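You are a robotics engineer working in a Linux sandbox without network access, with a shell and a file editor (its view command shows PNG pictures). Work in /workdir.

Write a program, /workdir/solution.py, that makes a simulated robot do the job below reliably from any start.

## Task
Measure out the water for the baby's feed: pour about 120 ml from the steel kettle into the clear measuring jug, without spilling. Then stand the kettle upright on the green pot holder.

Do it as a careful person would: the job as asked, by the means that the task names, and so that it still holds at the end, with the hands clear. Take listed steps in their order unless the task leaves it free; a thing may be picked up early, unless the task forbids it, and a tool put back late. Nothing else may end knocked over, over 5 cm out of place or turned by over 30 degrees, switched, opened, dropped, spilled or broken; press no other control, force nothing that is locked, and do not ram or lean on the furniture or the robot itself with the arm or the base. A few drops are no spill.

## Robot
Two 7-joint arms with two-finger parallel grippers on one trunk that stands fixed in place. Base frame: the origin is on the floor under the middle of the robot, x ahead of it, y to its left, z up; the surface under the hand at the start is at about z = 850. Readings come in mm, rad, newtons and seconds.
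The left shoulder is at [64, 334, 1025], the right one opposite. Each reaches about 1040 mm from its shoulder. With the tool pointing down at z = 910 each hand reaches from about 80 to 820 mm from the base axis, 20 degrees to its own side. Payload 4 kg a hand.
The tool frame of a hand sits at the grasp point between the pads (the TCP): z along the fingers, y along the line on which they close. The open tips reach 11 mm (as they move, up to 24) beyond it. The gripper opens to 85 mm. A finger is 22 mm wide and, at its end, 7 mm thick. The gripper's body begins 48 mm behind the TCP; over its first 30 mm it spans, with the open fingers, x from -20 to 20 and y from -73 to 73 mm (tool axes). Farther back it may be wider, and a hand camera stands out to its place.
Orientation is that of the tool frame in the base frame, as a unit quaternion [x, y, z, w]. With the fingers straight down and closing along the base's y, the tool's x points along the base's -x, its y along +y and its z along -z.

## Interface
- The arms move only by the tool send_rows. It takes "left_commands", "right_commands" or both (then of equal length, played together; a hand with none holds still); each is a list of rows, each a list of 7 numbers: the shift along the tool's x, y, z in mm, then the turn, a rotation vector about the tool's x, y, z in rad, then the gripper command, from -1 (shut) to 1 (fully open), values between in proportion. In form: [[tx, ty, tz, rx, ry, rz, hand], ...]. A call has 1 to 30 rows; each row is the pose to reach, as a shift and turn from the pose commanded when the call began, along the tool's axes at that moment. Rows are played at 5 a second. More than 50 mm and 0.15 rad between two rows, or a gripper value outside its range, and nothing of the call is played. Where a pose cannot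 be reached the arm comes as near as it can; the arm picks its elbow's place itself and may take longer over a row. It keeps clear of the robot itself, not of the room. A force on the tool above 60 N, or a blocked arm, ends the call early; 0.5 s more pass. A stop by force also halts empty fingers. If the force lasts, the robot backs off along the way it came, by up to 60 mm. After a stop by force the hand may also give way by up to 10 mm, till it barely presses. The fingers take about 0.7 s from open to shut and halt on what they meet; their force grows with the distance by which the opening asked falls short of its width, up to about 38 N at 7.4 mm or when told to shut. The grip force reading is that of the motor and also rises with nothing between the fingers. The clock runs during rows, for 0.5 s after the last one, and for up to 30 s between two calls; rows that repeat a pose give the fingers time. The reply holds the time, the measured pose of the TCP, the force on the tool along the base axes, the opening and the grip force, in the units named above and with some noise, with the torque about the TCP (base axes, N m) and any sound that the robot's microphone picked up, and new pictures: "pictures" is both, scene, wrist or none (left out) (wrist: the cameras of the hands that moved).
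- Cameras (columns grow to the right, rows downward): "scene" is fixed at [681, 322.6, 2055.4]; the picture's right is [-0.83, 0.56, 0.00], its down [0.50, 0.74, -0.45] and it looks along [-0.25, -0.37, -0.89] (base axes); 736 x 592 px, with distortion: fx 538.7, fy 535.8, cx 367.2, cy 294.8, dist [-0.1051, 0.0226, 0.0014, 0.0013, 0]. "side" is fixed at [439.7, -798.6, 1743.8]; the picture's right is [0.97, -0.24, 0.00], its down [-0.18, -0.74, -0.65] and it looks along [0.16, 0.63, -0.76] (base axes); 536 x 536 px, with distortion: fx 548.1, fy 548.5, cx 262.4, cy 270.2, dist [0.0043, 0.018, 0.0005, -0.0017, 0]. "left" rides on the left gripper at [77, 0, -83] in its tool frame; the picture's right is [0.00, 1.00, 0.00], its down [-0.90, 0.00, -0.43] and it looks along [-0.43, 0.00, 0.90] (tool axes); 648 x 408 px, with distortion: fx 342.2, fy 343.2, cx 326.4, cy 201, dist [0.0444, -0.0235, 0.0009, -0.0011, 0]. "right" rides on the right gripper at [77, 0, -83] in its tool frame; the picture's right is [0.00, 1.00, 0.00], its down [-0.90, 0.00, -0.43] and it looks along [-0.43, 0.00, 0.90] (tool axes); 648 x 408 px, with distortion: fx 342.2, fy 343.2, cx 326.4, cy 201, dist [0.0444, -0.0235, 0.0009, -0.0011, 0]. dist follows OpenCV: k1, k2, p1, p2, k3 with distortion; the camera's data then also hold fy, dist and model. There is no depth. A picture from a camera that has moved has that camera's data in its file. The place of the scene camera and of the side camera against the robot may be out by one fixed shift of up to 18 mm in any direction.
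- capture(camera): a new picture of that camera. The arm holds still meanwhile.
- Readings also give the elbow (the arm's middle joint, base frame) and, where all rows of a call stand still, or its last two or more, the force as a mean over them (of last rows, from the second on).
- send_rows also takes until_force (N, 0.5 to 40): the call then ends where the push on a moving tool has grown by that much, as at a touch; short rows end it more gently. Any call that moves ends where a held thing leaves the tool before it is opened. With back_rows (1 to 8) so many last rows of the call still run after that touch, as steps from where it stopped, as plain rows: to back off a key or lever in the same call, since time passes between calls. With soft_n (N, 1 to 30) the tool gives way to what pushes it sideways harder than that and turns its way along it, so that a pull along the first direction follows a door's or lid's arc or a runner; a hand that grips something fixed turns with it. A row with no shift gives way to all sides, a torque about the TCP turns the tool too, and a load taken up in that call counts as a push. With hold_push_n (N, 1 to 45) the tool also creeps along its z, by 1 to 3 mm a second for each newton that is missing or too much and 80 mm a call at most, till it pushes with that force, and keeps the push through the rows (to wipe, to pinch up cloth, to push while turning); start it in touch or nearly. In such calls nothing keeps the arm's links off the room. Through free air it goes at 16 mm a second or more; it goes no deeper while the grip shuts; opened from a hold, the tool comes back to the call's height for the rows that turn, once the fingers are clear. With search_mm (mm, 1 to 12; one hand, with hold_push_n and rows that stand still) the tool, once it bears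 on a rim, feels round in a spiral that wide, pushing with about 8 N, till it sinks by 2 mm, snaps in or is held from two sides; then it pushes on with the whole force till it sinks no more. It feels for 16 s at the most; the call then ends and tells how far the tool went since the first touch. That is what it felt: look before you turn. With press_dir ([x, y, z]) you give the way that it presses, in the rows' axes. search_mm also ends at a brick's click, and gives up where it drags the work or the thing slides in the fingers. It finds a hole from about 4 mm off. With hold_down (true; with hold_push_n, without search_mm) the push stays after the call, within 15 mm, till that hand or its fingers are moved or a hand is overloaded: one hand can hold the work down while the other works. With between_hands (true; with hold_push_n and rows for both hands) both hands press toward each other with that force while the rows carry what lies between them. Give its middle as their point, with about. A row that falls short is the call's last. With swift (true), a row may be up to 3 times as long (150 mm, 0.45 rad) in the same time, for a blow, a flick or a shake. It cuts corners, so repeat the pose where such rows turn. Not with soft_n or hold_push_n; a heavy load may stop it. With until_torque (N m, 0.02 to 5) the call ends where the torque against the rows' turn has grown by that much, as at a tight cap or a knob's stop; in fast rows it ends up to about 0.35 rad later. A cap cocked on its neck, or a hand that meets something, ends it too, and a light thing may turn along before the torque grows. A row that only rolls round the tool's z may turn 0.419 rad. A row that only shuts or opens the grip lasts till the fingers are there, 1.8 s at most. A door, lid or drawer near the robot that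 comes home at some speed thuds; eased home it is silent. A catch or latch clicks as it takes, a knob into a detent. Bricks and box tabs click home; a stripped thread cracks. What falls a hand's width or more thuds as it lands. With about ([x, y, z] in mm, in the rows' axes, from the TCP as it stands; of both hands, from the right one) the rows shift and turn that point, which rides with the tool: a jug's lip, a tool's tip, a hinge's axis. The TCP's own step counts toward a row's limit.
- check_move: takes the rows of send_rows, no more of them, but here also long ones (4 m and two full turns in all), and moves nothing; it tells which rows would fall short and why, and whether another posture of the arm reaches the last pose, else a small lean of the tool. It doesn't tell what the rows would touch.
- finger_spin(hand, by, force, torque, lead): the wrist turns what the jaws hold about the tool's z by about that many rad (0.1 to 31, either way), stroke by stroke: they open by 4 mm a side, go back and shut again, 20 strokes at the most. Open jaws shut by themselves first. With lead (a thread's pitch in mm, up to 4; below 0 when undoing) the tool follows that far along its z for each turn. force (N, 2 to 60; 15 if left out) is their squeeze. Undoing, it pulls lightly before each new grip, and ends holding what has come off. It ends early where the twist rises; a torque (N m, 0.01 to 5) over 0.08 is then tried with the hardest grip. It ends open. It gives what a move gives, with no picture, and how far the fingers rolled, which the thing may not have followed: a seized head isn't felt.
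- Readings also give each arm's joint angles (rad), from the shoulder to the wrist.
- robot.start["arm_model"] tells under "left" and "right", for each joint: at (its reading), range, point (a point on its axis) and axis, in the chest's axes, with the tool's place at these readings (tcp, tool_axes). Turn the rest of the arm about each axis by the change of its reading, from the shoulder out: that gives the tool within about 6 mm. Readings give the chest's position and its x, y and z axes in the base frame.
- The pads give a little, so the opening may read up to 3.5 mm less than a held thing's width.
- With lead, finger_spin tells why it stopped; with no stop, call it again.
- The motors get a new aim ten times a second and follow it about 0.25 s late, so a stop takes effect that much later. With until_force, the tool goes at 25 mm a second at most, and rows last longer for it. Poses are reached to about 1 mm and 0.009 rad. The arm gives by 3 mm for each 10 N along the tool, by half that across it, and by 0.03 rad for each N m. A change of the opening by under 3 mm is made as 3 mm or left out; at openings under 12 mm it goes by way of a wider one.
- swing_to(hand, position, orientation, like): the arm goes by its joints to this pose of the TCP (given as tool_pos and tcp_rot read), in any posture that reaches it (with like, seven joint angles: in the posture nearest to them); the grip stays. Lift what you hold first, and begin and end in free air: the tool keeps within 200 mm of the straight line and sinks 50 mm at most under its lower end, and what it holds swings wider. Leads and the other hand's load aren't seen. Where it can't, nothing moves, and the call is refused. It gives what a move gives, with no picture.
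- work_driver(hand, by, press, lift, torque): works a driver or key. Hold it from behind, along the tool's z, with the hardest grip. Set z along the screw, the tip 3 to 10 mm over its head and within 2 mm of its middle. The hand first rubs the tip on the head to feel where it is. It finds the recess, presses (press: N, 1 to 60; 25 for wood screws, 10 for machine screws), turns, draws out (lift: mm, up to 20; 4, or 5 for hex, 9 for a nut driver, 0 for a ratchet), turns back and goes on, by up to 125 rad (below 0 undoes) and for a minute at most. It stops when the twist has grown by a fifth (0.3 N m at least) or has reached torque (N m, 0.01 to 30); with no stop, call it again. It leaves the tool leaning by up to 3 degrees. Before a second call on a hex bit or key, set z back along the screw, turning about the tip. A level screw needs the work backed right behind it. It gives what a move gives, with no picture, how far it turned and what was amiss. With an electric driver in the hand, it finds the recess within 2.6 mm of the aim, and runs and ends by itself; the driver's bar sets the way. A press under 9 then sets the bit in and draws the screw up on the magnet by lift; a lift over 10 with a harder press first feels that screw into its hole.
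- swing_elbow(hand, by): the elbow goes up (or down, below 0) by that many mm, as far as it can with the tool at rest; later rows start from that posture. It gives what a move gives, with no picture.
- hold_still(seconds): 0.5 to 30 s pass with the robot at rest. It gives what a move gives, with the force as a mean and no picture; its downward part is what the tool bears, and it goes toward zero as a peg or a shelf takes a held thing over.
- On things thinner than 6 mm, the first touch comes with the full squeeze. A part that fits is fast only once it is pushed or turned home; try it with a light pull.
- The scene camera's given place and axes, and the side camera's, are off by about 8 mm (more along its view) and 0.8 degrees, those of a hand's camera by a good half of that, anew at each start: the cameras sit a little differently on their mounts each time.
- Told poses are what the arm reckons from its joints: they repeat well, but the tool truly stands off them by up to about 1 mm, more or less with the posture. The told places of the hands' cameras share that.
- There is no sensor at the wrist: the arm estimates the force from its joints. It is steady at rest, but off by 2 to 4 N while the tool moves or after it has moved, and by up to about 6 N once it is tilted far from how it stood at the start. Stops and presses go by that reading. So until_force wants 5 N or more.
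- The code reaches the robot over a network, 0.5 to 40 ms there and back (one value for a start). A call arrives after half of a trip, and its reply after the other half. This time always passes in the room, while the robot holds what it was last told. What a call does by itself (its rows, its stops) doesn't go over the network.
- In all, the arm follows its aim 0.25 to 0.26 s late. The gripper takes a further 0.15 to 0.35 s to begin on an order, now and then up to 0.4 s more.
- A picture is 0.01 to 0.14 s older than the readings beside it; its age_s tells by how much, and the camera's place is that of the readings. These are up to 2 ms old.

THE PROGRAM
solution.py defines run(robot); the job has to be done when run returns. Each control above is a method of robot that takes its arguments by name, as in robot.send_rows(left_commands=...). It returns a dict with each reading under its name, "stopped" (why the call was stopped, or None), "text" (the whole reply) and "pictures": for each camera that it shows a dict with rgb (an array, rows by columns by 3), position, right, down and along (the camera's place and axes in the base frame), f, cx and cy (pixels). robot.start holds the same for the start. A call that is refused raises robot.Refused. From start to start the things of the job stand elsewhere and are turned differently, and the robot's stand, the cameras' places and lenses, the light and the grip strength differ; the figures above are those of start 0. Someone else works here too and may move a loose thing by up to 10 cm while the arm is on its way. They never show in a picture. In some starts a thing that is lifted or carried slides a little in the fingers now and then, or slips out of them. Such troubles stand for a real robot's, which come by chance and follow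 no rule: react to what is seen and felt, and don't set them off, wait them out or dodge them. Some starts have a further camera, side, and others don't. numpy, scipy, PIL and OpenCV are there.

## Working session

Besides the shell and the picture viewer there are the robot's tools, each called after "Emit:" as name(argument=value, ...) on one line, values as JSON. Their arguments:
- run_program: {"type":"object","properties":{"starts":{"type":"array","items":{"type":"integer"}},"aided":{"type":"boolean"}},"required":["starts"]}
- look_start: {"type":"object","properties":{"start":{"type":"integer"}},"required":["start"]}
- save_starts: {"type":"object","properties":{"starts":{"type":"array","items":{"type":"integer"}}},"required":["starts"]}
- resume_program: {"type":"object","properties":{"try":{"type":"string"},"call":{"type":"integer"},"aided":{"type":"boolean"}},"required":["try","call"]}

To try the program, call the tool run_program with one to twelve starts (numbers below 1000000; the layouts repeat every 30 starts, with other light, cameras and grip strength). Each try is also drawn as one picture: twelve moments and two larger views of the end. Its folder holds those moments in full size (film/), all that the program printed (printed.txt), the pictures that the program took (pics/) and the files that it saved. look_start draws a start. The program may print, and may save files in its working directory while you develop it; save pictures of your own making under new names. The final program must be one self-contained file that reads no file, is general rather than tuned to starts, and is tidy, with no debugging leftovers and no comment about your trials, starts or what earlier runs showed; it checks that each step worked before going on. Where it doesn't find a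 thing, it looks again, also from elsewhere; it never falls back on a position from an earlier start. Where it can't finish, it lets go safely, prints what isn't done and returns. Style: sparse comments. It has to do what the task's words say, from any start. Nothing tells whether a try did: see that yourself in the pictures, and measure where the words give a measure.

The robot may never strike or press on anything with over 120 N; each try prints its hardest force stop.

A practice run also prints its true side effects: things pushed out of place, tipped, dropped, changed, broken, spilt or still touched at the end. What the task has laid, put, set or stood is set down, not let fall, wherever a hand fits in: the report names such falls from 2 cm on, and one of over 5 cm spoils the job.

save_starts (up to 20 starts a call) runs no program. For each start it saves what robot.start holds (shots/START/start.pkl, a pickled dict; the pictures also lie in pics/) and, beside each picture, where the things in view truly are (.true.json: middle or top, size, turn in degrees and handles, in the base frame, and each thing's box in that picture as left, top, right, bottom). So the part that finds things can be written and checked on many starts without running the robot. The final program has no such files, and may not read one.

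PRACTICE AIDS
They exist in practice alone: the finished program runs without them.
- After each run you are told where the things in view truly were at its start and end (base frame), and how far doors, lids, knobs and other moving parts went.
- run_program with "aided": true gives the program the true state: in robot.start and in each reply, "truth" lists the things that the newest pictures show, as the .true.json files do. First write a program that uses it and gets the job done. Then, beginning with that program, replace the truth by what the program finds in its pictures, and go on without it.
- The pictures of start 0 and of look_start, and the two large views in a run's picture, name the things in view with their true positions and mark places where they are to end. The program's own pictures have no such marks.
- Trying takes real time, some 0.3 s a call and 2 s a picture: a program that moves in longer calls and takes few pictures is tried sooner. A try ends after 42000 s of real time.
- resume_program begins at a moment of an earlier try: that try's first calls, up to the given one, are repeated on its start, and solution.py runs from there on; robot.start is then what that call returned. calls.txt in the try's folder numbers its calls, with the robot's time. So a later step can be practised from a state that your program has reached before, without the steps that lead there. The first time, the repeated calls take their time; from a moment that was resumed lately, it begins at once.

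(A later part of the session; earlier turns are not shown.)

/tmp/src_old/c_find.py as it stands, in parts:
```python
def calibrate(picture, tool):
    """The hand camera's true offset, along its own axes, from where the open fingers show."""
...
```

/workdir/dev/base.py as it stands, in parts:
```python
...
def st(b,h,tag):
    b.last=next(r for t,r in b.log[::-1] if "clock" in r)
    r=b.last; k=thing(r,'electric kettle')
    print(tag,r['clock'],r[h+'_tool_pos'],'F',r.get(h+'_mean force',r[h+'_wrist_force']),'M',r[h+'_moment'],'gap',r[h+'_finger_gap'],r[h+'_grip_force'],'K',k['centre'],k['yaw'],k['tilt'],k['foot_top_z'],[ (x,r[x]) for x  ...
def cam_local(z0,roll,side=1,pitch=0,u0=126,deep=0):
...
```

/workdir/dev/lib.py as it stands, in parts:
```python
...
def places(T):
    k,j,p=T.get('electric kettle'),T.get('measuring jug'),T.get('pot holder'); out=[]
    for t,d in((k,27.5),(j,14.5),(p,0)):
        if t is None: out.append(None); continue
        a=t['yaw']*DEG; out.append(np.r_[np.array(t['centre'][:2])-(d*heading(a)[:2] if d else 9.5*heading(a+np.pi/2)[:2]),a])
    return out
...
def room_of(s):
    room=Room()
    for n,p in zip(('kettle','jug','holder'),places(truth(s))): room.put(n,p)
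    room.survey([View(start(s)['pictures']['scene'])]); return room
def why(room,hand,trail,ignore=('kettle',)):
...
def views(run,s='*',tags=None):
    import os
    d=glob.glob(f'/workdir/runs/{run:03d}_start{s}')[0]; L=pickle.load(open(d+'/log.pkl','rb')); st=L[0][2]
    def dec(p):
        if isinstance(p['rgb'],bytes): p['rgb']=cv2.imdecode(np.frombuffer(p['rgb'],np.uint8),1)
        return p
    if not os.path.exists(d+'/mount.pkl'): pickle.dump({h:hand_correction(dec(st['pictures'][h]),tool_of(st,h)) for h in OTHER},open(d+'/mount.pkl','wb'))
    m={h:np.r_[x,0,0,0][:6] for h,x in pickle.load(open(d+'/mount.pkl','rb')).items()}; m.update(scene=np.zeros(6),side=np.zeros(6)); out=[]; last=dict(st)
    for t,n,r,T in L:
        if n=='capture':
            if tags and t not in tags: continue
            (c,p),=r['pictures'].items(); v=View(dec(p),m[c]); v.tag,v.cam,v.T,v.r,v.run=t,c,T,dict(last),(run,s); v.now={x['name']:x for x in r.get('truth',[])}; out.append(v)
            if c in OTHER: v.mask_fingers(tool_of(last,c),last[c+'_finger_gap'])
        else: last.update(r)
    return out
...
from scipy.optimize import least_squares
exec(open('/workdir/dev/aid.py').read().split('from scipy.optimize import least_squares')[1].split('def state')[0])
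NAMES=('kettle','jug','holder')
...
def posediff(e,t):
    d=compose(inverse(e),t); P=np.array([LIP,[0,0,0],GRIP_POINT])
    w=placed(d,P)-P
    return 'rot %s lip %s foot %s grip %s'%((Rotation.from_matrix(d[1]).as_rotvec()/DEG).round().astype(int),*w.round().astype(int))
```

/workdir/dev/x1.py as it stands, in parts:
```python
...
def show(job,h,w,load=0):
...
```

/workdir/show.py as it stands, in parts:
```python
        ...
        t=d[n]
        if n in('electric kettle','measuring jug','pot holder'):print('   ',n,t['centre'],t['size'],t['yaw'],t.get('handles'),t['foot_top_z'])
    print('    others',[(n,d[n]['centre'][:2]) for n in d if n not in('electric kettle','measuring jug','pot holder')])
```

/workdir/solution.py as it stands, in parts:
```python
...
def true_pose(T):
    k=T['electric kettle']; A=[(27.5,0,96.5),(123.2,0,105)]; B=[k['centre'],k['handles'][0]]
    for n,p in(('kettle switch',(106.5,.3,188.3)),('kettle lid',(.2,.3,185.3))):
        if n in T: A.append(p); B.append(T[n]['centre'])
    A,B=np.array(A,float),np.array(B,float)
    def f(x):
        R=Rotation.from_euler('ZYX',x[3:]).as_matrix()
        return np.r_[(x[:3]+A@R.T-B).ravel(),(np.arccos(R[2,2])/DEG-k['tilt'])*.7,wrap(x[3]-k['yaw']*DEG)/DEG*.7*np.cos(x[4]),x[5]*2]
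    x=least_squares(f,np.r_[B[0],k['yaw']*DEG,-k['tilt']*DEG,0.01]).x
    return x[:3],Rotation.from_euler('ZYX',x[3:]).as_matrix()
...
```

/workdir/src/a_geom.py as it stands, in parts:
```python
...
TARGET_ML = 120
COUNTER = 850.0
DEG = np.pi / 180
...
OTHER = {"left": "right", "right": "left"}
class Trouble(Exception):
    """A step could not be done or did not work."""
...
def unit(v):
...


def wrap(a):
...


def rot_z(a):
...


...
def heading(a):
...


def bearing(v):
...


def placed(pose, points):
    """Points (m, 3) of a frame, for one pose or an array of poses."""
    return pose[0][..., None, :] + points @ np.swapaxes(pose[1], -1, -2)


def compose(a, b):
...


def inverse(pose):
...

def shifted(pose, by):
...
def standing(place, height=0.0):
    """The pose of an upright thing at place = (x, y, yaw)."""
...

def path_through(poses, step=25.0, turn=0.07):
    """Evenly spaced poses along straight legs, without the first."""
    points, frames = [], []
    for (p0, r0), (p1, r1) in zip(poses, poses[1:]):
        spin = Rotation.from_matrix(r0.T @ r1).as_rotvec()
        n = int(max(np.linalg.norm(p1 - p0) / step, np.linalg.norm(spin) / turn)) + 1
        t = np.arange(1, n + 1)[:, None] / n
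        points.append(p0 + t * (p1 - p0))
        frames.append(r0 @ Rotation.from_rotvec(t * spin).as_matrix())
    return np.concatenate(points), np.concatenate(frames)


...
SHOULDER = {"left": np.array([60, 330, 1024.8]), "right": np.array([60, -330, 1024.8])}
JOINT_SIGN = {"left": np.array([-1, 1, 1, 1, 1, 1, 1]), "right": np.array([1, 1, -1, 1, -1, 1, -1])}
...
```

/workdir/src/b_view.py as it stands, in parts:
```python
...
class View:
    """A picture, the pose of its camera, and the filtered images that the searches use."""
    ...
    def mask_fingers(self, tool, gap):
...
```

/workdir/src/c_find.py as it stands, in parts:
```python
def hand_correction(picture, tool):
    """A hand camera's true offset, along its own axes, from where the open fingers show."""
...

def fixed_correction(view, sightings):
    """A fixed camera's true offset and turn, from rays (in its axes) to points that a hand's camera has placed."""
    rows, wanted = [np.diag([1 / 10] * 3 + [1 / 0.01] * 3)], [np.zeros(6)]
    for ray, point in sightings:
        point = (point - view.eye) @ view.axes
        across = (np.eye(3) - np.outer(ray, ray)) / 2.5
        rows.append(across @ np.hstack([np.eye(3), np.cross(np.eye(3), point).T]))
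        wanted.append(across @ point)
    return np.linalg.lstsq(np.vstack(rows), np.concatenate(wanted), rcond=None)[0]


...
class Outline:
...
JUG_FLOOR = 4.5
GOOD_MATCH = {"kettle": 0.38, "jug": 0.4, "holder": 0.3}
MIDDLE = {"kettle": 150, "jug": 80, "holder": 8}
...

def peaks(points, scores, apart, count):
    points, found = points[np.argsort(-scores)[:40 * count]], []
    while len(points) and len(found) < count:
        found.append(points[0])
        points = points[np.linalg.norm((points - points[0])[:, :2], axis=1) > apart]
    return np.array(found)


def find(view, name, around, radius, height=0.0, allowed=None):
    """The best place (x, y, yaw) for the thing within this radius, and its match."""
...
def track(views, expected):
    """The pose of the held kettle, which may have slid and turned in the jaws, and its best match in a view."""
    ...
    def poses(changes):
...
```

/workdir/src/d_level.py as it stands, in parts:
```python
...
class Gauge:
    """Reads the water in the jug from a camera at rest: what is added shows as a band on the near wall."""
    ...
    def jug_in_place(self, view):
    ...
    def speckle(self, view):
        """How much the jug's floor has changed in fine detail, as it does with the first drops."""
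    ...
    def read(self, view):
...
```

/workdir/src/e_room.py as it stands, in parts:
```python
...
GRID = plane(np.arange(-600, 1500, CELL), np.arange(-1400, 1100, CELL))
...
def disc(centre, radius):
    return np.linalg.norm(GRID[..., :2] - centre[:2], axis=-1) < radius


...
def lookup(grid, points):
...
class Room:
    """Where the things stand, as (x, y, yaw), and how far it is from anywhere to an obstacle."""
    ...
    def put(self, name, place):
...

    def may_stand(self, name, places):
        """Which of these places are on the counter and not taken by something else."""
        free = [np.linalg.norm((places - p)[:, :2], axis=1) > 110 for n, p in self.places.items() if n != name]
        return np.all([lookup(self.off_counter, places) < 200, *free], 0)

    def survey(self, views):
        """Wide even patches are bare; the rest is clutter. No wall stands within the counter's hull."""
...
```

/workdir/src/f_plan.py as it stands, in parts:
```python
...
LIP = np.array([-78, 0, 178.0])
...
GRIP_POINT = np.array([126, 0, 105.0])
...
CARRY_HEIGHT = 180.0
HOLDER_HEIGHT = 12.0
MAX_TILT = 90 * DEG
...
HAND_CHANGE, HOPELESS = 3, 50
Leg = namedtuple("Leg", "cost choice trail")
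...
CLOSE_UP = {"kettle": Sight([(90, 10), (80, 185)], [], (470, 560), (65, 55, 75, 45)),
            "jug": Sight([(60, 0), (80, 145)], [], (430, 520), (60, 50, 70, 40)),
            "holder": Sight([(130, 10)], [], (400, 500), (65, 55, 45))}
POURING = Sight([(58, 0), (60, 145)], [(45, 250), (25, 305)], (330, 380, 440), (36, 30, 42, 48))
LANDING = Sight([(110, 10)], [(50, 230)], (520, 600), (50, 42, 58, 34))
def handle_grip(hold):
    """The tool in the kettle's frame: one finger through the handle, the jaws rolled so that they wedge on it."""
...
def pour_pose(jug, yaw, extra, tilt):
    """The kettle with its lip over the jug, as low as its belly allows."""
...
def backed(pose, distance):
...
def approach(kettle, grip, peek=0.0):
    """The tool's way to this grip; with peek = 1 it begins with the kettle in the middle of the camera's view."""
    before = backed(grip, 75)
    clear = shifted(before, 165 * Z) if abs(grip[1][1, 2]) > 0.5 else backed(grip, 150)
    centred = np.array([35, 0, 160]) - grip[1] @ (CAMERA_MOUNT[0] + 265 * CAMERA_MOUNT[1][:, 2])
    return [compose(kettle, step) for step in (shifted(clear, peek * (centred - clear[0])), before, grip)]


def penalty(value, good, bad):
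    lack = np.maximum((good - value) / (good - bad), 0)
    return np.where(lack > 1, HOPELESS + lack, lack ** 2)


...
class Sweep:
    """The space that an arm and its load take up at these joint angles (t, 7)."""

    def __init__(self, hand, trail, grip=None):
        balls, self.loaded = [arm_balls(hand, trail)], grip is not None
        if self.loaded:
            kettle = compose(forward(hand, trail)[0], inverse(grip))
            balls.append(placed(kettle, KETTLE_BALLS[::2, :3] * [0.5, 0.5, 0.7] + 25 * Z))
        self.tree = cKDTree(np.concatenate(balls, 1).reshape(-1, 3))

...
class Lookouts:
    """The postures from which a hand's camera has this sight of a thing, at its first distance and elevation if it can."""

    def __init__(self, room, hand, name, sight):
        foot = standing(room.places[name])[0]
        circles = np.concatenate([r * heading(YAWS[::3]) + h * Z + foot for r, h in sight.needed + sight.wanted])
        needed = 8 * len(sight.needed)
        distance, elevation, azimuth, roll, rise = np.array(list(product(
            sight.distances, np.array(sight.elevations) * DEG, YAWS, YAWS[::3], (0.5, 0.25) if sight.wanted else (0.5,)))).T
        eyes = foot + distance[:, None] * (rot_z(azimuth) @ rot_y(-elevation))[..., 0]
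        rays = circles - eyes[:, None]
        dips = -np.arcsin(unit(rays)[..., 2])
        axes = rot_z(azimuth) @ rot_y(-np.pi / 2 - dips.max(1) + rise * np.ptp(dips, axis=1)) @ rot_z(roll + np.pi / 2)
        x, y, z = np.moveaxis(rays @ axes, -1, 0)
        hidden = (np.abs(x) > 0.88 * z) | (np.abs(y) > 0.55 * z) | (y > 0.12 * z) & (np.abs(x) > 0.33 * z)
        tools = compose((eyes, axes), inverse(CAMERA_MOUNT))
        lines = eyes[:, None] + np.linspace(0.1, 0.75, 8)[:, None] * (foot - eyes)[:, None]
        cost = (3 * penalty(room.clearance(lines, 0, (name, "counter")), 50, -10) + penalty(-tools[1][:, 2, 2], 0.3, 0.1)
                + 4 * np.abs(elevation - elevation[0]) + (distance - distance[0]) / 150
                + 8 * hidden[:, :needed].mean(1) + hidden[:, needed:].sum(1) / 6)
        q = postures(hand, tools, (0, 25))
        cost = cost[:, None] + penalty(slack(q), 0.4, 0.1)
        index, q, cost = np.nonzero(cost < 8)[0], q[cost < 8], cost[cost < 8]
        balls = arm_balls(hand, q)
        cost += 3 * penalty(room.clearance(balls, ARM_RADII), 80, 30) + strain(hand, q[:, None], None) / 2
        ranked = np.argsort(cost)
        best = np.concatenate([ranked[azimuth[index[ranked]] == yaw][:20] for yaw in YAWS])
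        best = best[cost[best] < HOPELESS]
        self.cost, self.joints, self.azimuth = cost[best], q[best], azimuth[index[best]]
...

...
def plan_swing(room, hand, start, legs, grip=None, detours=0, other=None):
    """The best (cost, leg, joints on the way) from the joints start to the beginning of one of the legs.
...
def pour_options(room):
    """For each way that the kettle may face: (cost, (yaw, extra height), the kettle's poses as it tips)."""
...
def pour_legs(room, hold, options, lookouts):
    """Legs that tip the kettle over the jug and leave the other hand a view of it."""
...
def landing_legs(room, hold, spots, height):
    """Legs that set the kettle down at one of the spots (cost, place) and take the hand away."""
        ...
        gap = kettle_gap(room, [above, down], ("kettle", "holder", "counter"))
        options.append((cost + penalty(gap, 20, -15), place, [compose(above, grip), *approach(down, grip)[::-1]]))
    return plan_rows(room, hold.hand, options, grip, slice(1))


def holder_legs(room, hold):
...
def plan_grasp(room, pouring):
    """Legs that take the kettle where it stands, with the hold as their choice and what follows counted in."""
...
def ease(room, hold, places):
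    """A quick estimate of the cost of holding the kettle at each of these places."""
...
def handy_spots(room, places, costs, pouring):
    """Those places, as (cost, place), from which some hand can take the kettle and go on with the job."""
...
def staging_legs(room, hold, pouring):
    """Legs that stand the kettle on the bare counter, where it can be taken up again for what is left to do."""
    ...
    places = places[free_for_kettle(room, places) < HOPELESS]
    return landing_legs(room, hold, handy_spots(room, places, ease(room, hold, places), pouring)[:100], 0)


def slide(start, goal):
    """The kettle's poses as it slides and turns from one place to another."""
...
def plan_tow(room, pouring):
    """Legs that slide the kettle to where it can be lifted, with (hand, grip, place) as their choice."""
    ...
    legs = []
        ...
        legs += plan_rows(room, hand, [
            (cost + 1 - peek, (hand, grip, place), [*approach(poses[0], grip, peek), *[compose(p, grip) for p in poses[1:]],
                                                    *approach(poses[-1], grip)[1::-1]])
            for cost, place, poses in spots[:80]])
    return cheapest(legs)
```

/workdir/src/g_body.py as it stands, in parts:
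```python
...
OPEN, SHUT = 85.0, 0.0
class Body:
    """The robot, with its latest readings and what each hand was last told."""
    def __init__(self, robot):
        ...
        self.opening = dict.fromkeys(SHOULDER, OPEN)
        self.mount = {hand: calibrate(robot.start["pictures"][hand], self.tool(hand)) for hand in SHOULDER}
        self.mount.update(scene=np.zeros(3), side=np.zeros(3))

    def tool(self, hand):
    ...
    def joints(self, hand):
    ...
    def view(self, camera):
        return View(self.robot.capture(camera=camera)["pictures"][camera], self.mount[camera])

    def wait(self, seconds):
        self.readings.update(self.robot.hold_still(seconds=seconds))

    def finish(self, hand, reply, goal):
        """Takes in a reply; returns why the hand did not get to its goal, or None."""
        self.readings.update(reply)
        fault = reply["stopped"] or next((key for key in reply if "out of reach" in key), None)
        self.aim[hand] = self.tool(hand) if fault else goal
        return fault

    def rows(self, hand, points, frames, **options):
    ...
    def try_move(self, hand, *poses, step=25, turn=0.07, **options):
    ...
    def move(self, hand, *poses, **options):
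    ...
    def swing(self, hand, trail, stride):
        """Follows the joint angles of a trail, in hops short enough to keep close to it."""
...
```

```bash
cd /workdir && export OMP_NUM_THREADS=1 && python - <<'E'
def sub(p,*pairs):
    s=open(p).read()
    for a,b in pairs:
        assert s.count(a)==1,(p,a,s.count(a)); s=s.replace(a,b)
    open(p,'w').write(s)
sub('src/a_geom.py',('''def placed(pose, points):''','''def apart(a, b):
    return np.linalg.norm(np.subtract(a, b)[..., :2], axis=-1)


def placed(pose, points):'''),
('''def path_through(''','''def place_of(pose):
    return np.r_[pose[0][:2], bearing(pose[1][:, 1]) - np.pi / 2]


def path_through('''))
sub('src/c_find.py',('''    """A fixed camera's true offset and turn, from rays (in its axes) to points that a hand's camera has placed."""''',
'''    """A fixed camera's true offset and turn, from pairs of points: as it sees them, and as a hand's camera does."""'''),
('''    for ray, point in sightings:
        point = (point - view.eye) @ view.axes
        across = (np.eye(3) - np.outer(ray, ray)) / 2.5
''','''    for pair in sightings:
        seen, point = (np.array(pair) - view.eye) @ view.axes
        across = (np.eye(3) - np.outer(unit(seen), unit(seen))) / 2.5
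'''),
('"holder": 0.3}','"holder": 0.45}'),
('np.linalg.norm((points - points[0])[:, :2], axis=1) > apart]','apart(points, points[0]) > spacing]'),
('def peaks(points, scores, apart, count)','def peaks(points, scores, spacing, count)'))
sub('src/e_room.py',('''    return np.linalg.norm(GRID[..., :2] - centre[:2], axis=-1) < radius''','''    return apart(GRID, centre) < radius'''),
('''    def may_stand(self, name, places):
        """Which of these places are on the counter and not taken by something else."""
        free = [np.linalg.norm((places - p)[:, :2], axis=1) > 110 for n, p in self.places.items() if n != name]
        return np.all([lookup(self.off_counter, places) < 200, *free], 0)
''','''    def remove(self, name):
        del self.places[name], self.layers[name]

    def may_stand(self, name, places):
        """Which of these places are on the counter; the jug's must not be taken by something else."""
        free = [apart(places, p) > 110 for other, p in self.places.items() if name == "jug" != other]
        return np.all([lookup(self.off_counter, places) < 200, *free], 0)
'''))
sub('src/f_plan.py',
('[(45, 250), (25, 305)]','[(45, 240), (25, 280)]'),
('''def penalty(''','''def way_out(tool, depth=75):
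    before = backed(tool, depth)
    return [before, shifted(before, max(COUNTER + 290 - before[0][2], 0) * Z)]


def penalty('''),
('clear = shifted(before, 165 * Z) if','clear = shifted(before, 165 * Z) if'),
('''    def __init__(self, room, hand, name, sight):
        foot = standing(room.places[name])[0]
''','''    def __init__(self, room, hand, name, sight, place=None):
        foot = standing(room.places[name] if place is None else place)[0]
'''),
('''        options.append((cost + penalty(gap, 20, -15), place, [compose(above, grip), *approach(down, grip)[::-1]]))
''','''        tools = [compose(above, grip), compose(down, grip)]
        options.append((cost + penalty(gap, 20, -15), place, tools + way_out(tools[1])))
'''),
('''    return landing_legs(room, hold, handy_spots(room, places, ease(room, hold, places), pouring)[:100], 0)''',
'''    costs = ease(room, hold, places)
    any_spots = [(costs[i], places[i]) for i in np.argsort(costs)[:100]]
    return (landing_legs(room, hold, handy_spots(room, places, costs, pouring)[:100], 0)
            or landing_legs(room, hold, any_spots, 0))'''),
('''            (cost + 1 - peek, (hand, grip, place), [*approach(poses[0], grip, peek), *[compose(p, grip) for p in poses[1:]],
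                                                    *approach(poses[-1], grip)[1::-1]])
''','''            (cost + 1 - peek, (hand, grip, place),
             approach(poses[0], grip, peek) + [compose(p, grip) for p in poses[1:]] + way_out(compose(poses[-1], grip)))
'''))
sub('src/g_body.py',
('''        self.mount = {hand: calibrate(robot.start["pictures"][hand], self.tool(hand)) for hand in SHOULDER}
        self.mount.update(scene=np.zeros(3), side=np.zeros(3))
''','''        self.fixed = [camera for camera in ("scene", "side") if camera in robot.start["pictures"]]
        self.correction = {hand: hand_correction(robot.start["pictures"][hand], self.tool(hand)) for hand in SHOULDER}
        self.correction.update(scene=np.zeros(6), side=np.zeros(6))
'''),
('''        return View(self.robot.capture(camera=camera)["pictures"][camera], self.mount[camera])
''','''        view = View(self.robot.capture(camera=camera)["pictures"][camera], self.correction[camera])
        if camera in SHOULDER:
            view.mask_fingers(self.tool(camera), self.gap(camera))
        return view

    def fixed_views(self):
        return [self.view(camera) for camera in self.fixed]
'''),
('''        self.readings.update(self.robot.hold_still(seconds=seconds))
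''','''        self.readings.update(self.robot.hold_still(seconds=seconds))

    def weigh(self, hand):
        self.wait(0.6)
        return -self.readings[hand + "_mean force"][2]
'''),
('''        self.aim[hand] = self.tool(hand) if fault else goal
        return fault
''','''        self.aim[hand] = self.tool(hand) if fault else goal
        return "the arm gives way" if np.linalg.norm(self.tool(hand)[0] - self.aim[hand][0]) > 20 else fault
'''))
E
cat > src/h_job.py <<'E'


# ---------------------------------------------------------------- the job

REST = {hand: np.array([0.85 * np.sign(SHOULDER[hand][1]), -0.2, 0, 1.7, 0, 1.1, 0]) * JOINT_SIGN[hand]
        for hand in SHOULDER}
THREADING, PINCHING = 58.0, 80.0
SIP_BACK = 7 * DEG
ATTEMPTS = 8


class Arms:
    """Moves the arms through the room, and keeps track of the things and of how the kettle is held."""

    def __init__(self, robot):
        self.body, self.room = Body(robot), Room()
        self.hold, self.held_gap = None, 0.0

    def grip(self, hand):
        return handle_grip(self.hold) if self.hold and self.hold.hand == hand else None

    def sweep(self, hand, trail=()):
        return Sweep(hand, np.array([self.body.joints(hand), *trail]), self.grip(hand))

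    def route(self, hand, legs):
        """The best (leg, joints on the way) to the beginning of one of these legs, or None."""
        for detours in (4, 12, 30):
            cost, leg, trail = plan_swing(self.room, hand, self.body.joints(hand), legs[:40], self.grip(hand),
                                          detours, self.sweep(OTHER[hand]))
            if cost < HOPELESS:
                return leg, trail

    def travel(self, hand, legs):
        """Swings the arm to the beginning of one of these legs and returns that leg, or None if there is no way."""
        fault = None
        for _ in range(3):
            route = self.route(hand, legs)
            if not route:
                break
            leg, trail = route
            fault = self.body.swing(hand, trail, 0.45 if self.grip(hand) else 0.9)
            if not fault:
                return leg
            if self.hold:
                self.feel()
            legs = [other for other in legs if other is not leg] or legs
        if fault:
            raise Trouble(f"the {hand} arm did not get there ({fault})")

    def rest(self, *hands):
        for hand in sorted(hands, key=lambda hand: -abs(self.body.tool(hand)[0][1])):
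            if not self.grip(hand) and np.abs(self.body.joints(hand) - REST[hand]).max() > 0.2:
                self.travel(hand, [Leg(0, None, REST[hand][None])])

    def withdraw(self, hand):
        """Lets go, and takes the hand back and up."""
        body = self.body
        depth = 75 * (body.opening[hand] < OPEN)
        if body.opening[hand] == SHUT:
            body.grip(hand, THREADING)
        body.move(hand, *way_out(body.aim[hand], depth), step=15)
        body.grip(hand, OPEN, 1)

    def spot(self, name, views):
        """The thing's place in these views: near where it was, or else anywhere."""
        near = [(self.room.places[name], 150)] if name in self.room.places else []
        for (around, radius), view in product(near + [(350 * X, 1300)], views):
            place, match = find(view, name, around, radius, allowed=lambda places: self.room.may_stand(name, places))
            if match > GOOD_MATCH[name]:
                return place

    def overview(self):
        """Maps the room by the fixed cameras; a known place gives way only to a clearly different one."""
        room, views = self.room, self.body.fixed_views()
        for name in ("holder", "kettle", "jug"):
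            place = self.spot(name, views)
            if place is not None and (name not in room.places or apart(place, room.places[name]) > 25):
                room.put(name, place)
            if name != "holder":
                room.survey(views)
        return views

    def locate(self, name, camera, around=None, radius=150, least=None, height=0.0):
        """Looks until the thing stands still; returns the last view, or None if it does not show."""
        last = self.room.places[name] if around is None else around
        for _ in range(6):
            view = self.body.view(camera)
            place, match = find(view, name, last, radius, height)
            if match < (least or GOOD_MATCH[name]):
                return None
            self.room.put(name, place)
            if apart(place, last) < 6:
                return view
            last = place
            self.body.wait(1)

    def look_at(self, name, place):
        """Takes the camera of a free hand over this place, and returns that hand."""
        choices = []
        for hand, other in OTHER.items():
            if not self.grip(hand):
                beside = self.sweep(other) if self.grip(other) else Sweep(other, REST[other][None])
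                legs = Lookouts(self.room, hand, name, CLOSE_UP[name], place).beside(beside)
                if legs:
                    choices.append((legs[0].cost + apart(self.body.tool(hand)[0], place) / 1000, hand, legs))
        for _, hand, legs in sorted(choices):
            self.rest(OTHER[hand])
            if self.travel(hand, legs):
                return hand

    def leads(self, name):
        """Places to look for a thing at: its last one, what the fixed cameras show, then all over the counter."""
        if name in self.room.places:
            yield self.room.places[name]
        self.rest(*SHOULDER)
        place = self.spot(name, self.body.fixed_views())
        if place is not None:
            yield place
        points = GRID[::6, ::6][self.room.footing[::6, ::6] > 60] * [1, 1, 0]
        yield from peaks(points, -apart(points, 500 * X), 280, 12)

    def search(self, name, height=0.0):
        """Places the thing from close by, and returns the hand whose camera is on it."""
        for lead in self.leads(name):
            for _ in range(3):
                hand = self.look_at(name, lead)
                if not hand or not self.locate(name, hand, lead, 260, height=height):
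                    break
                if apart(self.room.places[name], lead) < 70:
                    return hand
                lead = self.room.places[name]
        raise Trouble(f"the {name} cannot be found")

    def marks(self, name, views, radius=130):
        """The thing's place in each of these views, or None."""
        fits = [find(view, name, self.room.places[name], radius) for view in views]
        return [place if match > GOOD_MATCH[name] else None for place, match in fits]

    def orient(self):
        """Finds the things, first from afar and then from close by, and aligns the fixed cameras by them."""
        body, room = self.body, self.room
        if not room.layers:
            self.overview()
        self.rest(*SHOULDER)
        earlier = self.overview()
        for name in ("holder", "jug", "kettle"):
            self.search(name)
        self.rest(*SHOULDER)
        for camera, views in zip(body.fixed, zip(earlier, body.fixed_views())):
            sightings = []
            for name, place in room.places.items():
                then, now = self.marks(name, views, 80)
                if then is not None and now is not None and apart(then, now) < 8:
                    sightings.append(standing([now, place], MIDDLE[name])[0])
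            body.correction[camera] += fixed_correction(views[1], sightings)
        self.overview()

    def kettle(self):
        return compose(self.body.aim[self.hold.hand], inverse(handle_grip(self.hold)))

    def tilt(self):
        return np.arctan2(*self.kettle()[1][2, ::2])

    def release(self):
        self.room.put("kettle", place_of(self.kettle()))
        self.hold = None

    def feel(self):
        """The opening of the jaws tells how far they are rolled against the handle, and whether it is still there."""
        gap = self.body.gap(self.hold.hand)
        if gap < 15:
            self.release()
            raise Trouble("the kettle has slipped out of the hand")
        if abs(gap - self.held_gap) > 0.35:
            self.hold = self.hold._replace(roll=np.interp(gap, (21.2, 21.6, 27.4, 40), (5, 8, 22, 42)) * DEG)
            self.held_gap = gap

    def refit(self, *views):
        """Looks how the kettle sits in the jaws, and allows for it if it has slid."""
        self.feel()
        expected = self.kettle()
        seen, match = track([*views, *self.body.fixed_views()], expected)
        probes = np.array([LIP, (0, 0, 0), GRIP_POINT])
        if match > 0.42 and np.linalg.norm(placed(seen, probes) - placed(expected, probes), axis=1).max() > 7:
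            self.hold = self.hold._replace(slip=compose(compose(inverse(seen), expected), self.hold.slip))

    def loose(self):
        _, across, along = handle_grip(self.hold)[0] - GRIP_POINT
        return -self.hold.side * across > 15 or abs(along) > 32

    def carry(self, *kettle_poses, step=15, **options):
        self.body.move(self.hold.hand, *[compose(pose, handle_grip(self.hold)) for pose in kettle_poses],
                       step=step, **options)
        self.feel()


class Job(Arms):
    def __init__(self, robot):
        super().__init__(robot)
        self.ml, self.poured, self.regrips = 0.0, False, 0

    def reach(self, hand, grip, opening, widths):
        """Shuts the jaws at this grip; False if the kettle has been moved meanwhile."""
        body, room = self.body, self.room
        planned = room.places["kettle"]
        seen = self.locate("kettle", hand)
        marks, place = self.marks("kettle", body.fixed_views()), room.places["kettle"]
        if not seen and not any(mark is not None and apart(mark, place) < 15 for mark in marks):
            raise Trouble("the kettle is not where it was")
        if apart(place, planned) > 25 or abs(wrap(place[2] - planned[2])) > 12 * DEG:
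            self.search("kettle")
            return False
        _, before, at = approach(standing(place), grip)
        body.move(hand, before, step=20)
        body.wait(1)
        shifts = [apart(then, now) for then, now in zip(marks, self.marks("kettle", body.fixed_views()))
                  if then is not None and now is not None]
        if min(shifts, default=0) > 9:
            self.withdraw(hand)
            self.search("kettle")
            return False
        body.grip(hand, opening)
        body.move(hand, at, step=10, until_force=15)
        body.grip(hand, SHUT, 7)
        if not widths[0] < body.gap(hand) < widths[1]:
            raise Trouble("the jaws have missed the handle")
        return True

    def go_to_kettle(self, legs):
        for hand in dict.fromkeys(leg.choice[0] for leg in legs):
            self.rest(OTHER[hand])
            leg = self.travel(hand, [leg for leg in legs if leg.choice[0] == hand][:12])
            if leg:
                return leg.choice

    def tow_kettle(self):
        choice = self.go_to_kettle(plan_tow(self.room, not self.poured))
        if not choice:
            raise Trouble("no hand can take the kettle where it stands")
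        hand, grip, place = choice
        if self.reach(hand, grip, PINCHING, (25, 50)):
            start = self.room.places["kettle"]
            goal = np.r_[place[:2], start[2] + wrap(place[2] - start[2])]
            self.body.move(hand, *[compose(pose, grip) for pose in slide(start, goal)[1:]], step=10, turn=0.06)
            self.room.put("kettle", goal)
            self.body.grip(hand, PINCHING)
            self.withdraw(hand)
            self.search("kettle")

    def take_kettle(self):
        hold = self.go_to_kettle(plan_grasp(self.room, not self.poured))
        if not hold:
            self.tow_kettle()
        elif self.reach(hold.hand, handle_grip(hold), THREADING, (19, 35)):
            self.hold, self.held_gap, place = hold, 0.0, self.room.places["kettle"]
            self.room.remove("kettle")
            self.carry(standing(place, 25), step=4)
            self.body.wait(1)
            self.feel()
            self.carry(standing(place, CARRY_HEIGHT))
            self.refit()

    def tip(self, way, tilt, turn):
        tilts = np.linspace(self.tilt(), tilt, 2 + int(abs(tilt - self.tilt()) / 0.1))[1:]
        self.carry(*[pour_pose(self.room.places["jug"], *way, t) for t in tilts], step=12, turn=turn)

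    def watch(self, gauge, eye):
        view = self.body.view(eye)
        if not gauge.jug_in_place(view):
            raise Trouble("the jug has been moved")
        return view

    def seek_flow(self, way, gauge, eye):
        """Tips the kettle step by step until the first drops show in the jug."""
        self.tip(way, 0, 0.03)
        self.tip(way, 20 * DEG, 0.04)
        view = self.watch(gauge, eye)
        grain = gauge.speckle(view)
        for _ in range(60):
            if gauge.speckle(view) > 1.7 * grain or self.tilt() > MAX_TILT:
                break
            self.refit(view)
            self.tip(way, self.tilt() + (4 if self.tilt() < 52 * DEG else 2.5) * DEG, 0.02)
            view = self.watch(gauge, eye)

    def sip(self, way, gauge, eye):
        """Pours in short portions and reads the level after each. A third of a portion still follows with the next."""
        tilt = self.tilt()
        for _ in range(30):
            self.tip(way, tilt - SIP_BACK, 0.05)
            self.body.wait(1.5)
            view = self.watch(gauge, eye)
            portion = max(gauge.read(view) - self.ml, 0)
            self.ml += portion
            if self.ml > TARGET_ML - 6 or tilt > MAX_TILT + 5 * DEG:
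                return
            self.refit(view)
            wanted = min(0.8 * (TARGET_ML - self.ml), 38)
            tilt = min(tilt, self.tilt() + SIP_BACK) + (wanted - portion / 3) / 15 * DEG
            self.tip(way, tilt, 0.03)
            self.body.wait(2.5)

    def pour(self):
        body, room, hand = self.body, self.room, self.hold.hand
        eye, planned = OTHER[hand], room.places["jug"]
        self.rest(eye)
        lookouts = Lookouts(room, eye, "jug", POURING)
        leg = self.travel(hand, pour_legs(room, self.hold, pour_options(room), lookouts))
        if not leg or not self.travel(eye, lookouts.beside(self.sweep(hand, leg.trail), leg.choice[0] + np.pi)):
            return self.put_aside()
        body.wait(1)
        view = self.locate("jug", eye)
        if not view:
            self.search("jug")
        if not view or apart(room.places["jug"], planned) > 20:
            return None
        self.refit(view)
        if self.wants_regrip():
            return None
        gauge = Gauge(view, room.places["jug"], self.ml)
        try:
            self.seek_flow(leg.choice, gauge, eye)
            self.sip(leg.choice, gauge, eye)
            self.poured = True
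        finally:
            self.tip_back(leg.choice)
        self.ml = max(self.ml, gauge.read(self.watch(gauge, eye)))

    def tip_back(self, way):
        for _ in range(10):
            if self.hold and self.tilt() > 3 * DEG:
                self.tip(way, max(self.tilt() - 15 * DEG, 0), 0.05)

    def holder_moved(self, cameras):
        before = self.room.places["holder"]
        any(self.locate("holder", camera) for camera in cameras)
        return apart(self.room.places["holder"], before) > 20

    def land(self, place, height, eyes=()):
        """Lowers the kettle until what is under it takes its weight, and lets go."""
        body, hand = self.body, self.hold.hand
        for above in (height + 50, height + 25):
            self.refit(*map(body.view, eyes))
            self.carry(standing(place, above))
        if height and self.holder_moved([*eyes, *body.fixed]):
            return self.carry(standing(place, CARRY_HEIGHT))
        weight = body.weigh(hand)
        for _ in range(4):
            left = self.kettle()[0][2] - COUNTER - height + 25
            touched = body.try_move(hand, shifted(body.aim[hand], -left * Z), step=2, until_force=7)
            self.feel()
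            if not touched or weight - body.weigh(hand) > 5:
                break
        if not touched:
            raise Trouble("the kettle has found nothing to stand on")
        self.release()
        self.withdraw(hand)
        self.rest(*eyes)
        self.locate("holder", self.search("kettle", height), least=0.28 if height else None)

    def put_aside(self):
        """Stands the kettle on the counter, to take it up again in another way."""
        self.rest(*SHOULDER)
        leg = self.travel(self.hold.hand, staging_legs(self.room, self.hold, not self.poured))
        if not leg:
            raise Trouble("there is no place to stand the kettle")
        self.land(leg.choice, 0)

    def put_on_holder(self):
        room, hand = self.room, self.hold.hand
        eye = OTHER[hand]
        self.rest(eye)
        self.refit()
        leg = self.travel(hand, holder_legs(room, self.hold))
        if not leg:
            return self.put_aside()
        eyes = [eye] if self.travel(eye, Lookouts(room, eye, "holder", LANDING).beside(self.sweep(hand, leg.trail))) else []
        self.body.wait(1)
        if not self.holder_moved([*eyes, *self.body.fixed]):
            self.land((*room.places["holder"][:2], leg.choice[2]), HOLDER_HEIGHT, eyes)

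    def wants_regrip(self):
        return self.regrips < 2 and self.loose()

    def settled(self):
        places = self.room.places
        return self.poured and not self.hold and apart(places["kettle"], places["holder"]) < 35

    def back_off(self):
        """Gets both hands into free air, the kettle upright."""
        self.body.wait(1)
        if self.hold:
            self.feel()
            self.carry(standing(place_of(self.kettle()), CARRY_HEIGHT))
        for hand in SHOULDER:
            if not self.grip(hand):
                self.withdraw(hand)

    def work(self):
        if not self.hold:
            self.orient()
        for _ in range(16):
            if self.settled():
                return self.rest(*SHOULDER)
            if not self.hold:
                self.take_kettle()
            elif self.poured:
                self.put_on_holder()
            elif self.wants_regrip():
                self.regrips += 1
                self.put_aside()
            else:
                self.pour()
        raise Trouble("the job does not get on")

    def give_up(self):
        self.back_off()
        if self.hold:
            self.put_aside()
        self.rest(*SHOULDER)


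def succeeds(*steps):
    try:
        for step in steps:
            step()
    except Trouble as trouble:
        print(f"Trouble: {trouble}.")
        return False
    return True


def run(robot):
    job = Job(robot)
    done = succeeds(job.work) or any(succeeds(job.back_off, job.work) for _ in range(ATTEMPTS))
    if not done:
        any(succeeds(job.give_up) for _ in range(3))
        print("Not done: the kettle does not stand on the pot holder.")
    print(f"{'Poured' if abs(job.ml - TARGET_ML) < 15 else 'Not done as asked: poured'} about {job.ml:.0f} ml.")
E
cat > dev/aid.py <<'E'


import pickle, traceback, time, sys, functools
np.set_printoptions(precision=1, suppress=True, linewidth=170)
LOG=[]; TRUTH={}; CLOCK=[0]; STACK=[]; JOB=[]
def say(*a): print('%.1f'%CLOCK[0],'#%d'%(len(LOG)-1),*a)
class Spy:
    def __init__(s,r):
        s.r=r; s.start=r.start; s.Refused=r.Refused; s.note('start',r.start)
    def note(s,n,r):
        CLOCK[0]=r.get('clock',CLOCK[0])
        for t in r.get('truth',[]):
            o=TRUTH.get(t['name'])
            if o and 'foot_top_z' in t and o['foot_top_z'][0]<864 and t['foot_top_z'][0]<864 and np.hypot(*np.subtract(t['centre'],o['centre'])[:2])>8: say('MOVED',t['name'],o['centre'],o['yaw'],t['centre'],t['yaw'],n)
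            TRUTH[t['name']]=t
        c=dict(r)
        if 'pictures' in r and n!='start':
            c['pictures']={k:{**p,'rgb':cv2.imencode(*(('.png',np.asarray(p['rgb'])) if k in OTHER else ('.jpg',np.asarray(p['rgb']),[1,93])))[1].tobytes()} for k,p in r['pictures'].items()}
        if JOB: c['job']=dict(hold=tuple(JOB[0].hold) if JOB[0].hold else None,aim=dict(JOB[0].body.aim),places=dict(JOB[0].room.places),corr={k:v.copy() for k,v in JOB[0].body.correction.items()})
        if r.get('stopped'): say('STOP',n,r['stopped'][:150])
        LOG.append(['/'.join(STACK),n,c,dict(TRUTH)]); return r
    def __getattr__(s,n):
        def call(**k):
            try: return s.note(n,getattr(s.r,n)(**k))
            except s.r.Refused as e: say('REFUSED',n,str(e)[:200]); raise
        return call
def AID(name):
    n,d={'kettle':('electric kettle',27.5),'jug':('measuring jug',14.5),'holder':('pot holder',0)}[name]
    t=TRUTH.get(n)
    if t: a=t['yaw']*DEG; return np.r_[np.array(t['centre'][:2])-(d*heading(a)[:2] if d else 9.5*heading(a+np.pi/2)[:2]),a]
def show_place(name,p):
    t=AID(name); o='%s %s %.0f'%(name,np.round(p[:2]),wrap(p[2])/DEG)
    if t is not None: d=p-t; d[2]=(wrap(4*d[2])/4 if name=='holder' else wrap(d[2]))/DEG; o+=' err %s'%d.round()
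    return o
from scipy.optimize import least_squares
def true_pose(T):
    k=T['electric kettle']; A=[(27.5,0,96.5),(123.2,0,105)]; B=[k['centre'],k['handles'][0]]
    for n,p in(('kettle switch',(106.5,.3,188.3)),('kettle lid',(.2,.3,185.3))):
        if n in T: A.append(p); B.append(T[n]['centre'])
    A,B=np.array(A,float),np.array(B,float)
    def f(x):
        R=Rotation.from_euler('ZYX',x[3:]).as_matrix()
        return np.r_[(x[:3]+A@R.T-B).ravel(),(np.arccos(R[2,2])/DEG-k['tilt'])*.7,wrap(x[3]-k['yaw']*DEG)/DEG*.7*np.cos(x[4]),x[5]*2]
    x=least_squares(f,np.r_[B[0],k['yaw']*DEG,-k['tilt']*DEG,0.01]).x
    return x[:3],Rotation.from_euler('ZYX',x[3:]).as_matrix()
def state(e,t):
    d=compose(inverse(e),t); P=np.array([LIP,[0,0,0],GRIP_POINT]); w=(placed(t,P)-placed(e,P))@rot_z(place_of(e)[2])
    return ('rot %s lip %s foot %s'%((Rotation.from_matrix(d[1]).as_rotvec()/DEG).round().astype(int),*w[:2].round().astype(int))).replace('  ',' ')
def hook(owner,name,after=None,loud=False):
    f=owner[name] if isinstance(owner,dict) else getattr(owner,name)
    def g(*a,**k):
        STACK.append(name); t=time.process_time()
        if loud: say('>',name,*[x for x in a if isinstance(x,(str,int,float))])
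        try: r=f(*a,**k)
        finally: STACK.pop()
        if after:
            try: after(r,time.process_time()-t,*a,**k)
            except Exception as e: say('hook',name,repr(e))
        return r
    if isinstance(owner,dict): owner[name]=g
    else: setattr(owner,name,g)
def _track(r,dt,views,expected):
    j=JOB[0]; T={}
    for x in LOG[-len(views):]: T.update({t['name']:t for t in x[2].get('truth',[])})
    o='  track %.2f tilt %.1f gap %.1f seen %s'%(r[1],j.tilt()/DEG,j.body.gap(j.hold.hand),state(expected,r[0]))
    if 'electric kettle' in T: o+=' | true '+state(expected,true_pose(T))
    say(o,'grip',(handle_grip(j.hold)[0]-GRIP_POINT).round(),'%.1fs'%dt)
G=globals()
hook(G,'track',_track)
hook(G,'find',lambda r,dt,v,name,*a,**k:say('  find',STACK[-1],v.rgb.shape[1],'%.2f'%r[1],show_place(name,r[0]),'%.1fs'%dt))
hook(G,'fixed_correction',lambda r,dt,v,s:say('  correction',len(s),r[:3],r[3:]/DEG))
for n in 'plan_grasp plan_tow staging_legs'.split(): hook(G,n,lambda r,dt,*a,n=n:say(' ',n,len(r),'%.1f %.1fs'%(r[0].cost if r else 99,dt)))
for n in 'orient take_kettle tow_kettle pour put_aside put_on_holder land back_off give_up search seek_flow sip reach'.split(): hook(Job,n,loud=True)
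for n in 'overview locate marks spot refit watch rest withdraw holder_moved'.split(): hook(Job,n)
hook(Job,'travel',lambda r,dt,j,h,legs:say('  travel',STACK[-1] if STACK else '',h,len(legs),r and ('%.1f'%r.cost,r.choice[:3] if isinstance(r.choice,Hold) else None if r.choice is None else [np.round(x,2).tolist() for x in r.choice if not isinstance(x,str) and not(isinstance(x,tuple) and len(x)==2)]),'%.1fs'%dt))
hook(Body,'swing',lambda r,dt,b,h,*a:r and say('  SWING',h,r))
hook(Body,'weigh',lambda r,dt,b,h:say('  weigh %.1f foot %.0f'%(r,JOB[0].kettle()[0][2]-COUNTER)))
hook(Body,'grip',lambda r,dt,b,h,o,*a:o==SHUT and say('  shut',b.gap(h),b.readings[h+'_grip_force']))
hook(Gauge,'read',lambda r,dt,*a:say('  READ %.0f ml at %.1f'%(r,JOB[0].tilt()/DEG if JOB[0].hold else 0)))
hook(Gauge,'speckle',lambda r,dt,*a:say('  speckle %.3f'%r))
hook(Job,'__init__',lambda r,dt,j,*a:JOB.append(j))
_run=run
def run(robot):
    try: _run(Spy(robot))
    except Exception: traceback.print_exc(file=sys.stdout)
    say('calls',len(LOG),'cpu %.0f'%time.process_time())
    pickle.dump(LOG,open('log.pkl','wb'))
E
sed -i "s/split('def state')\[0\])/split('def hook')[0])/" dev/lib.py
sh build.sh dev/aid.py && python -c "import solution" && (python /tmp/pl.py 0 > /tmp/pl0.txt & python /tmp/pl.py 1 > /tmp/pl1.txt; wait); sort -n /tmp/pl0.txt /tmp/pl1.txt
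```

```text
 0 K [ 722. -319.] -14: look 0.0/0.0/0.0 TOW 3.3 right lean 45 to [ 658. -291.] -33; take 3.2 right+1 p12; watch 0.9 d379 e36 a-74 land 1.5 w 0.0 t 9
 1 K [ 875. -273.] -102: look 0.0/0.0/0.0 take 5.5 right+1 p12; watch 0.3 d379 e36 a-14 STAGE 2.0 [600. 160.] 270; take 1.5 left+1 p22; land 0.0 w 99.0 t 5
 2 K [ 730. -326.] 67: look 0.0/0.0/0.0 take 6.4 right-1 p12; watch 1.2 d379 e36 a74 STAGE 1.7 [ 630. -140.] 180; take 1.9 left+1 p22; land 0.0 w 0.0 t 6
 3 K [ 850. -333.] -157: look 0.0/0.0/0.0 take 6.6 right+1 p22; watch 0.3 d379 e36 a0 STAGE 2.3 [ 660. -170.] 225; take 1.3 left+1 p12; land 0.0 w 99.0 t 5
 4 K [ 654. -280.] 74: look 0.0/0.0/0.0 take 3.4 right-1 p12; watch 0.8 d367 e38 a57 land 0.1 w 0.0 t 5
 5 K [ 785. -275.] 153: look 0.0/0.0/0.0 take 4.8 right-1 p22; watch 1.2 d379 e36 a74 land 1.2 w 0.0 t 4
 6 K [ 829. -161.] -23: look 0.0/0.0/0.0 TOW 3.8 right lean 45 to [ 701. -218.] 76; take 3.6 right-1 p12; watch 0.8 d381 e36 a45 land 0.5 w 0.0 t 11
 7 K [1013. -334.] -143: look 0.0/0.0/0.0 TOW 6.0 right lean -65 to [ 812. -395.] -123; take 5.3 right+1 p12; watch 0.3 d369 e38 a-12 STAGE 2.0 [600. 160.] 285; take 1.2 left+1 p12; land 0.0 w 99.0 t 10
 8 K [ 897. -273.] -85: look 0.0/0.0/0.0 take 7.7 right+1 p12; watch 0.3 d381 e36 a-13 STAGE 2.7 [ 690. -170.] 210; take 1.7 left+1 p12; land 0.0 w 0.0 t 5
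 9 K [ 735. -265.] -162: look 0.0/0.0/0.0 take 6.4 right+1 p22; watch 0.3 d379 e36 a-15 STAGE 2.1 [ 690. -140.] 225; take 1.5 left+1 p12; land 0.3 w 99.0 t 5
10 K [ 660. -149.] -86: look 0.0/0.0/0.0 take 7.8 right+1 p32; watch 0.3 d379 e36 a0 STAGE 2.0 [ 660. -170.] 225; take 1.8 left+1 p12; land 0.0 w 0.0 t 5
11 K [ 795. -200.] 63: look 0.0/0.0/0.0 TOW 3.8 right lean 45 to [ 659. -165.] 103; take 3.0 left-1 p12; watch 0.3 d386 e36 a-2 land 0.0 w 0.0 t 11
12 K [ 795. -336.] -19: look 0.0/0.0/0.0 TOW 2.8 right lean 45 to [ 731. -309.] -58; take 2.6 right+1 p22; watch 0.5 d379 e36 a-59 land 0.4 w 0.0 t 8
13 K [ 731. -269.] -130: look 0.0/0.0/0.0 take 5.3 right+1 p22; watch 1.4 d379 e42 a-74 land 1.7 w 0.0 t 3
14 K [ 674. -410.] -52: look 0.0/0.0/0.0 take 6.3 right+1 p22; watch 1.5 d380 e48 a-44 land 1.2 w 0.1 t 3
15 K [ 548. -956.] -173: look 0.0/0.0/0.0 take 2.8 right+1 p12; watch 0.3 d379 e36 a-14 land 0.0 w 0.0 t 4
16 K [ 460. -899.] -121: look 0.0/0.0/0.0 take 2.3 right+1 p12; watch 0.3 d379 e36 a-14 land 0.0 w 0.0 t 3
17 K [ 939. -244.] -118: look 0.0/0.0/0.0 take 7.4 right+1 p12; watch 0.3 d379 e36 a-14 STAGE 3.3 [ 660. -230.] 210; take 1.8 left+1 p12; land 0.0 w 0.2 t 4
18 K [ 742. -261.] -121: look 0.0/0.0/0.0 take 5.7 right+1 p12; watch 0.3 d379 e36 a-14 STAGE 3.2 [ 660. -230.] 195; take 1.9 left+1 p12; land 0.0 w 99.0 t 5
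19 K [ 587. -852.] 52: look 0.0/0.0/0.0 take 3.2 right-1 p22; watch 0.9 d379 e36 a-59 land 0.0 w 0.0 t 3
20 K [ 726. -309.] 180: look 0.0/0.0/0.0 take 6.0 right-1 p22; watch 1.5 d379 e36 a89 land 0.7 w 0.0 t 4
21 K [ 709. -330.] -7: look 0.0/0.0/0.0 TOW 2.9 right lean 25 to [ 582. -271.] 73; take 2.7 left-1 p22; watch 0.6 d379 e36 a59 land 0.0 w 0.0 t 11
22 K [ 644. -212.] 116: look 0.0/0.0/0.0 take 9.9 right-1 p32; watch 2.5 d379 e36 a104 STAGE 1.9 [ 690. -140.] 180; take 1.7 left+1 p12; land 0.0 w 0.0 t 5
23 K [ 742. -225.] 170: look 0.0/0.0/0.0 take 6.3 right-1 p22; watch 1.2 d379 e36 a74 STAGE 1.7 [ 630. -140.] 195; take 1.5 left+1 p12; land 0.2 w 0.0 t 5
24 K [ 771. -310.] -119: look 0.0/0.0/0.0 take 2.8 right+1 p22; watch 1.1 d370 e37 a-71 land 0.0 w 0.0 t 3
25 K [ 966. -169.] -121: look 0.0/0.0/0.0 TOW 9.9 right lean -65 to [ 759. -133.] -101; take 5.6 right+1 p12; watch 0.3 d379 e36 a-14 STAGE 3.5 [ 660. -230.] 210; take 2.0 left+1 p12; land 0.0 w 99.0 t 10
26 K [ 606. -283.] -155: look 0.0/0.0/0.0 take 4.3 right+1 p12; watch 0.3 d379 e36 a-29 land 0.7 w 0.0 t 5
27 K [ 805. -317.] 175: look 0.0/0.0/0.0 take 6.7 right-1 p12; watch 0.5 d381 e36 a60 land 0.0 w 0.0 t 3
28 K [ 718. -369.] 180: look 0.0/0.0/0.0 take 7.2 right+1 p22; watch 0.3 d366 e38 a-1 STAGE 1.7 [660. -80.] 239; take 1.6 left+1 p22; land 0.0 w 0.0 t 6
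29 K [ 855. -316.] -105: look 0.0/0.0/0.0 take 5.9 right+1 p12; watch 0.3 d379 e36 a-15 STAGE 4.5 [ 660. -260.] 195; take 2.5 left+1 p12; land 0.0 w 0.2 t 5
```

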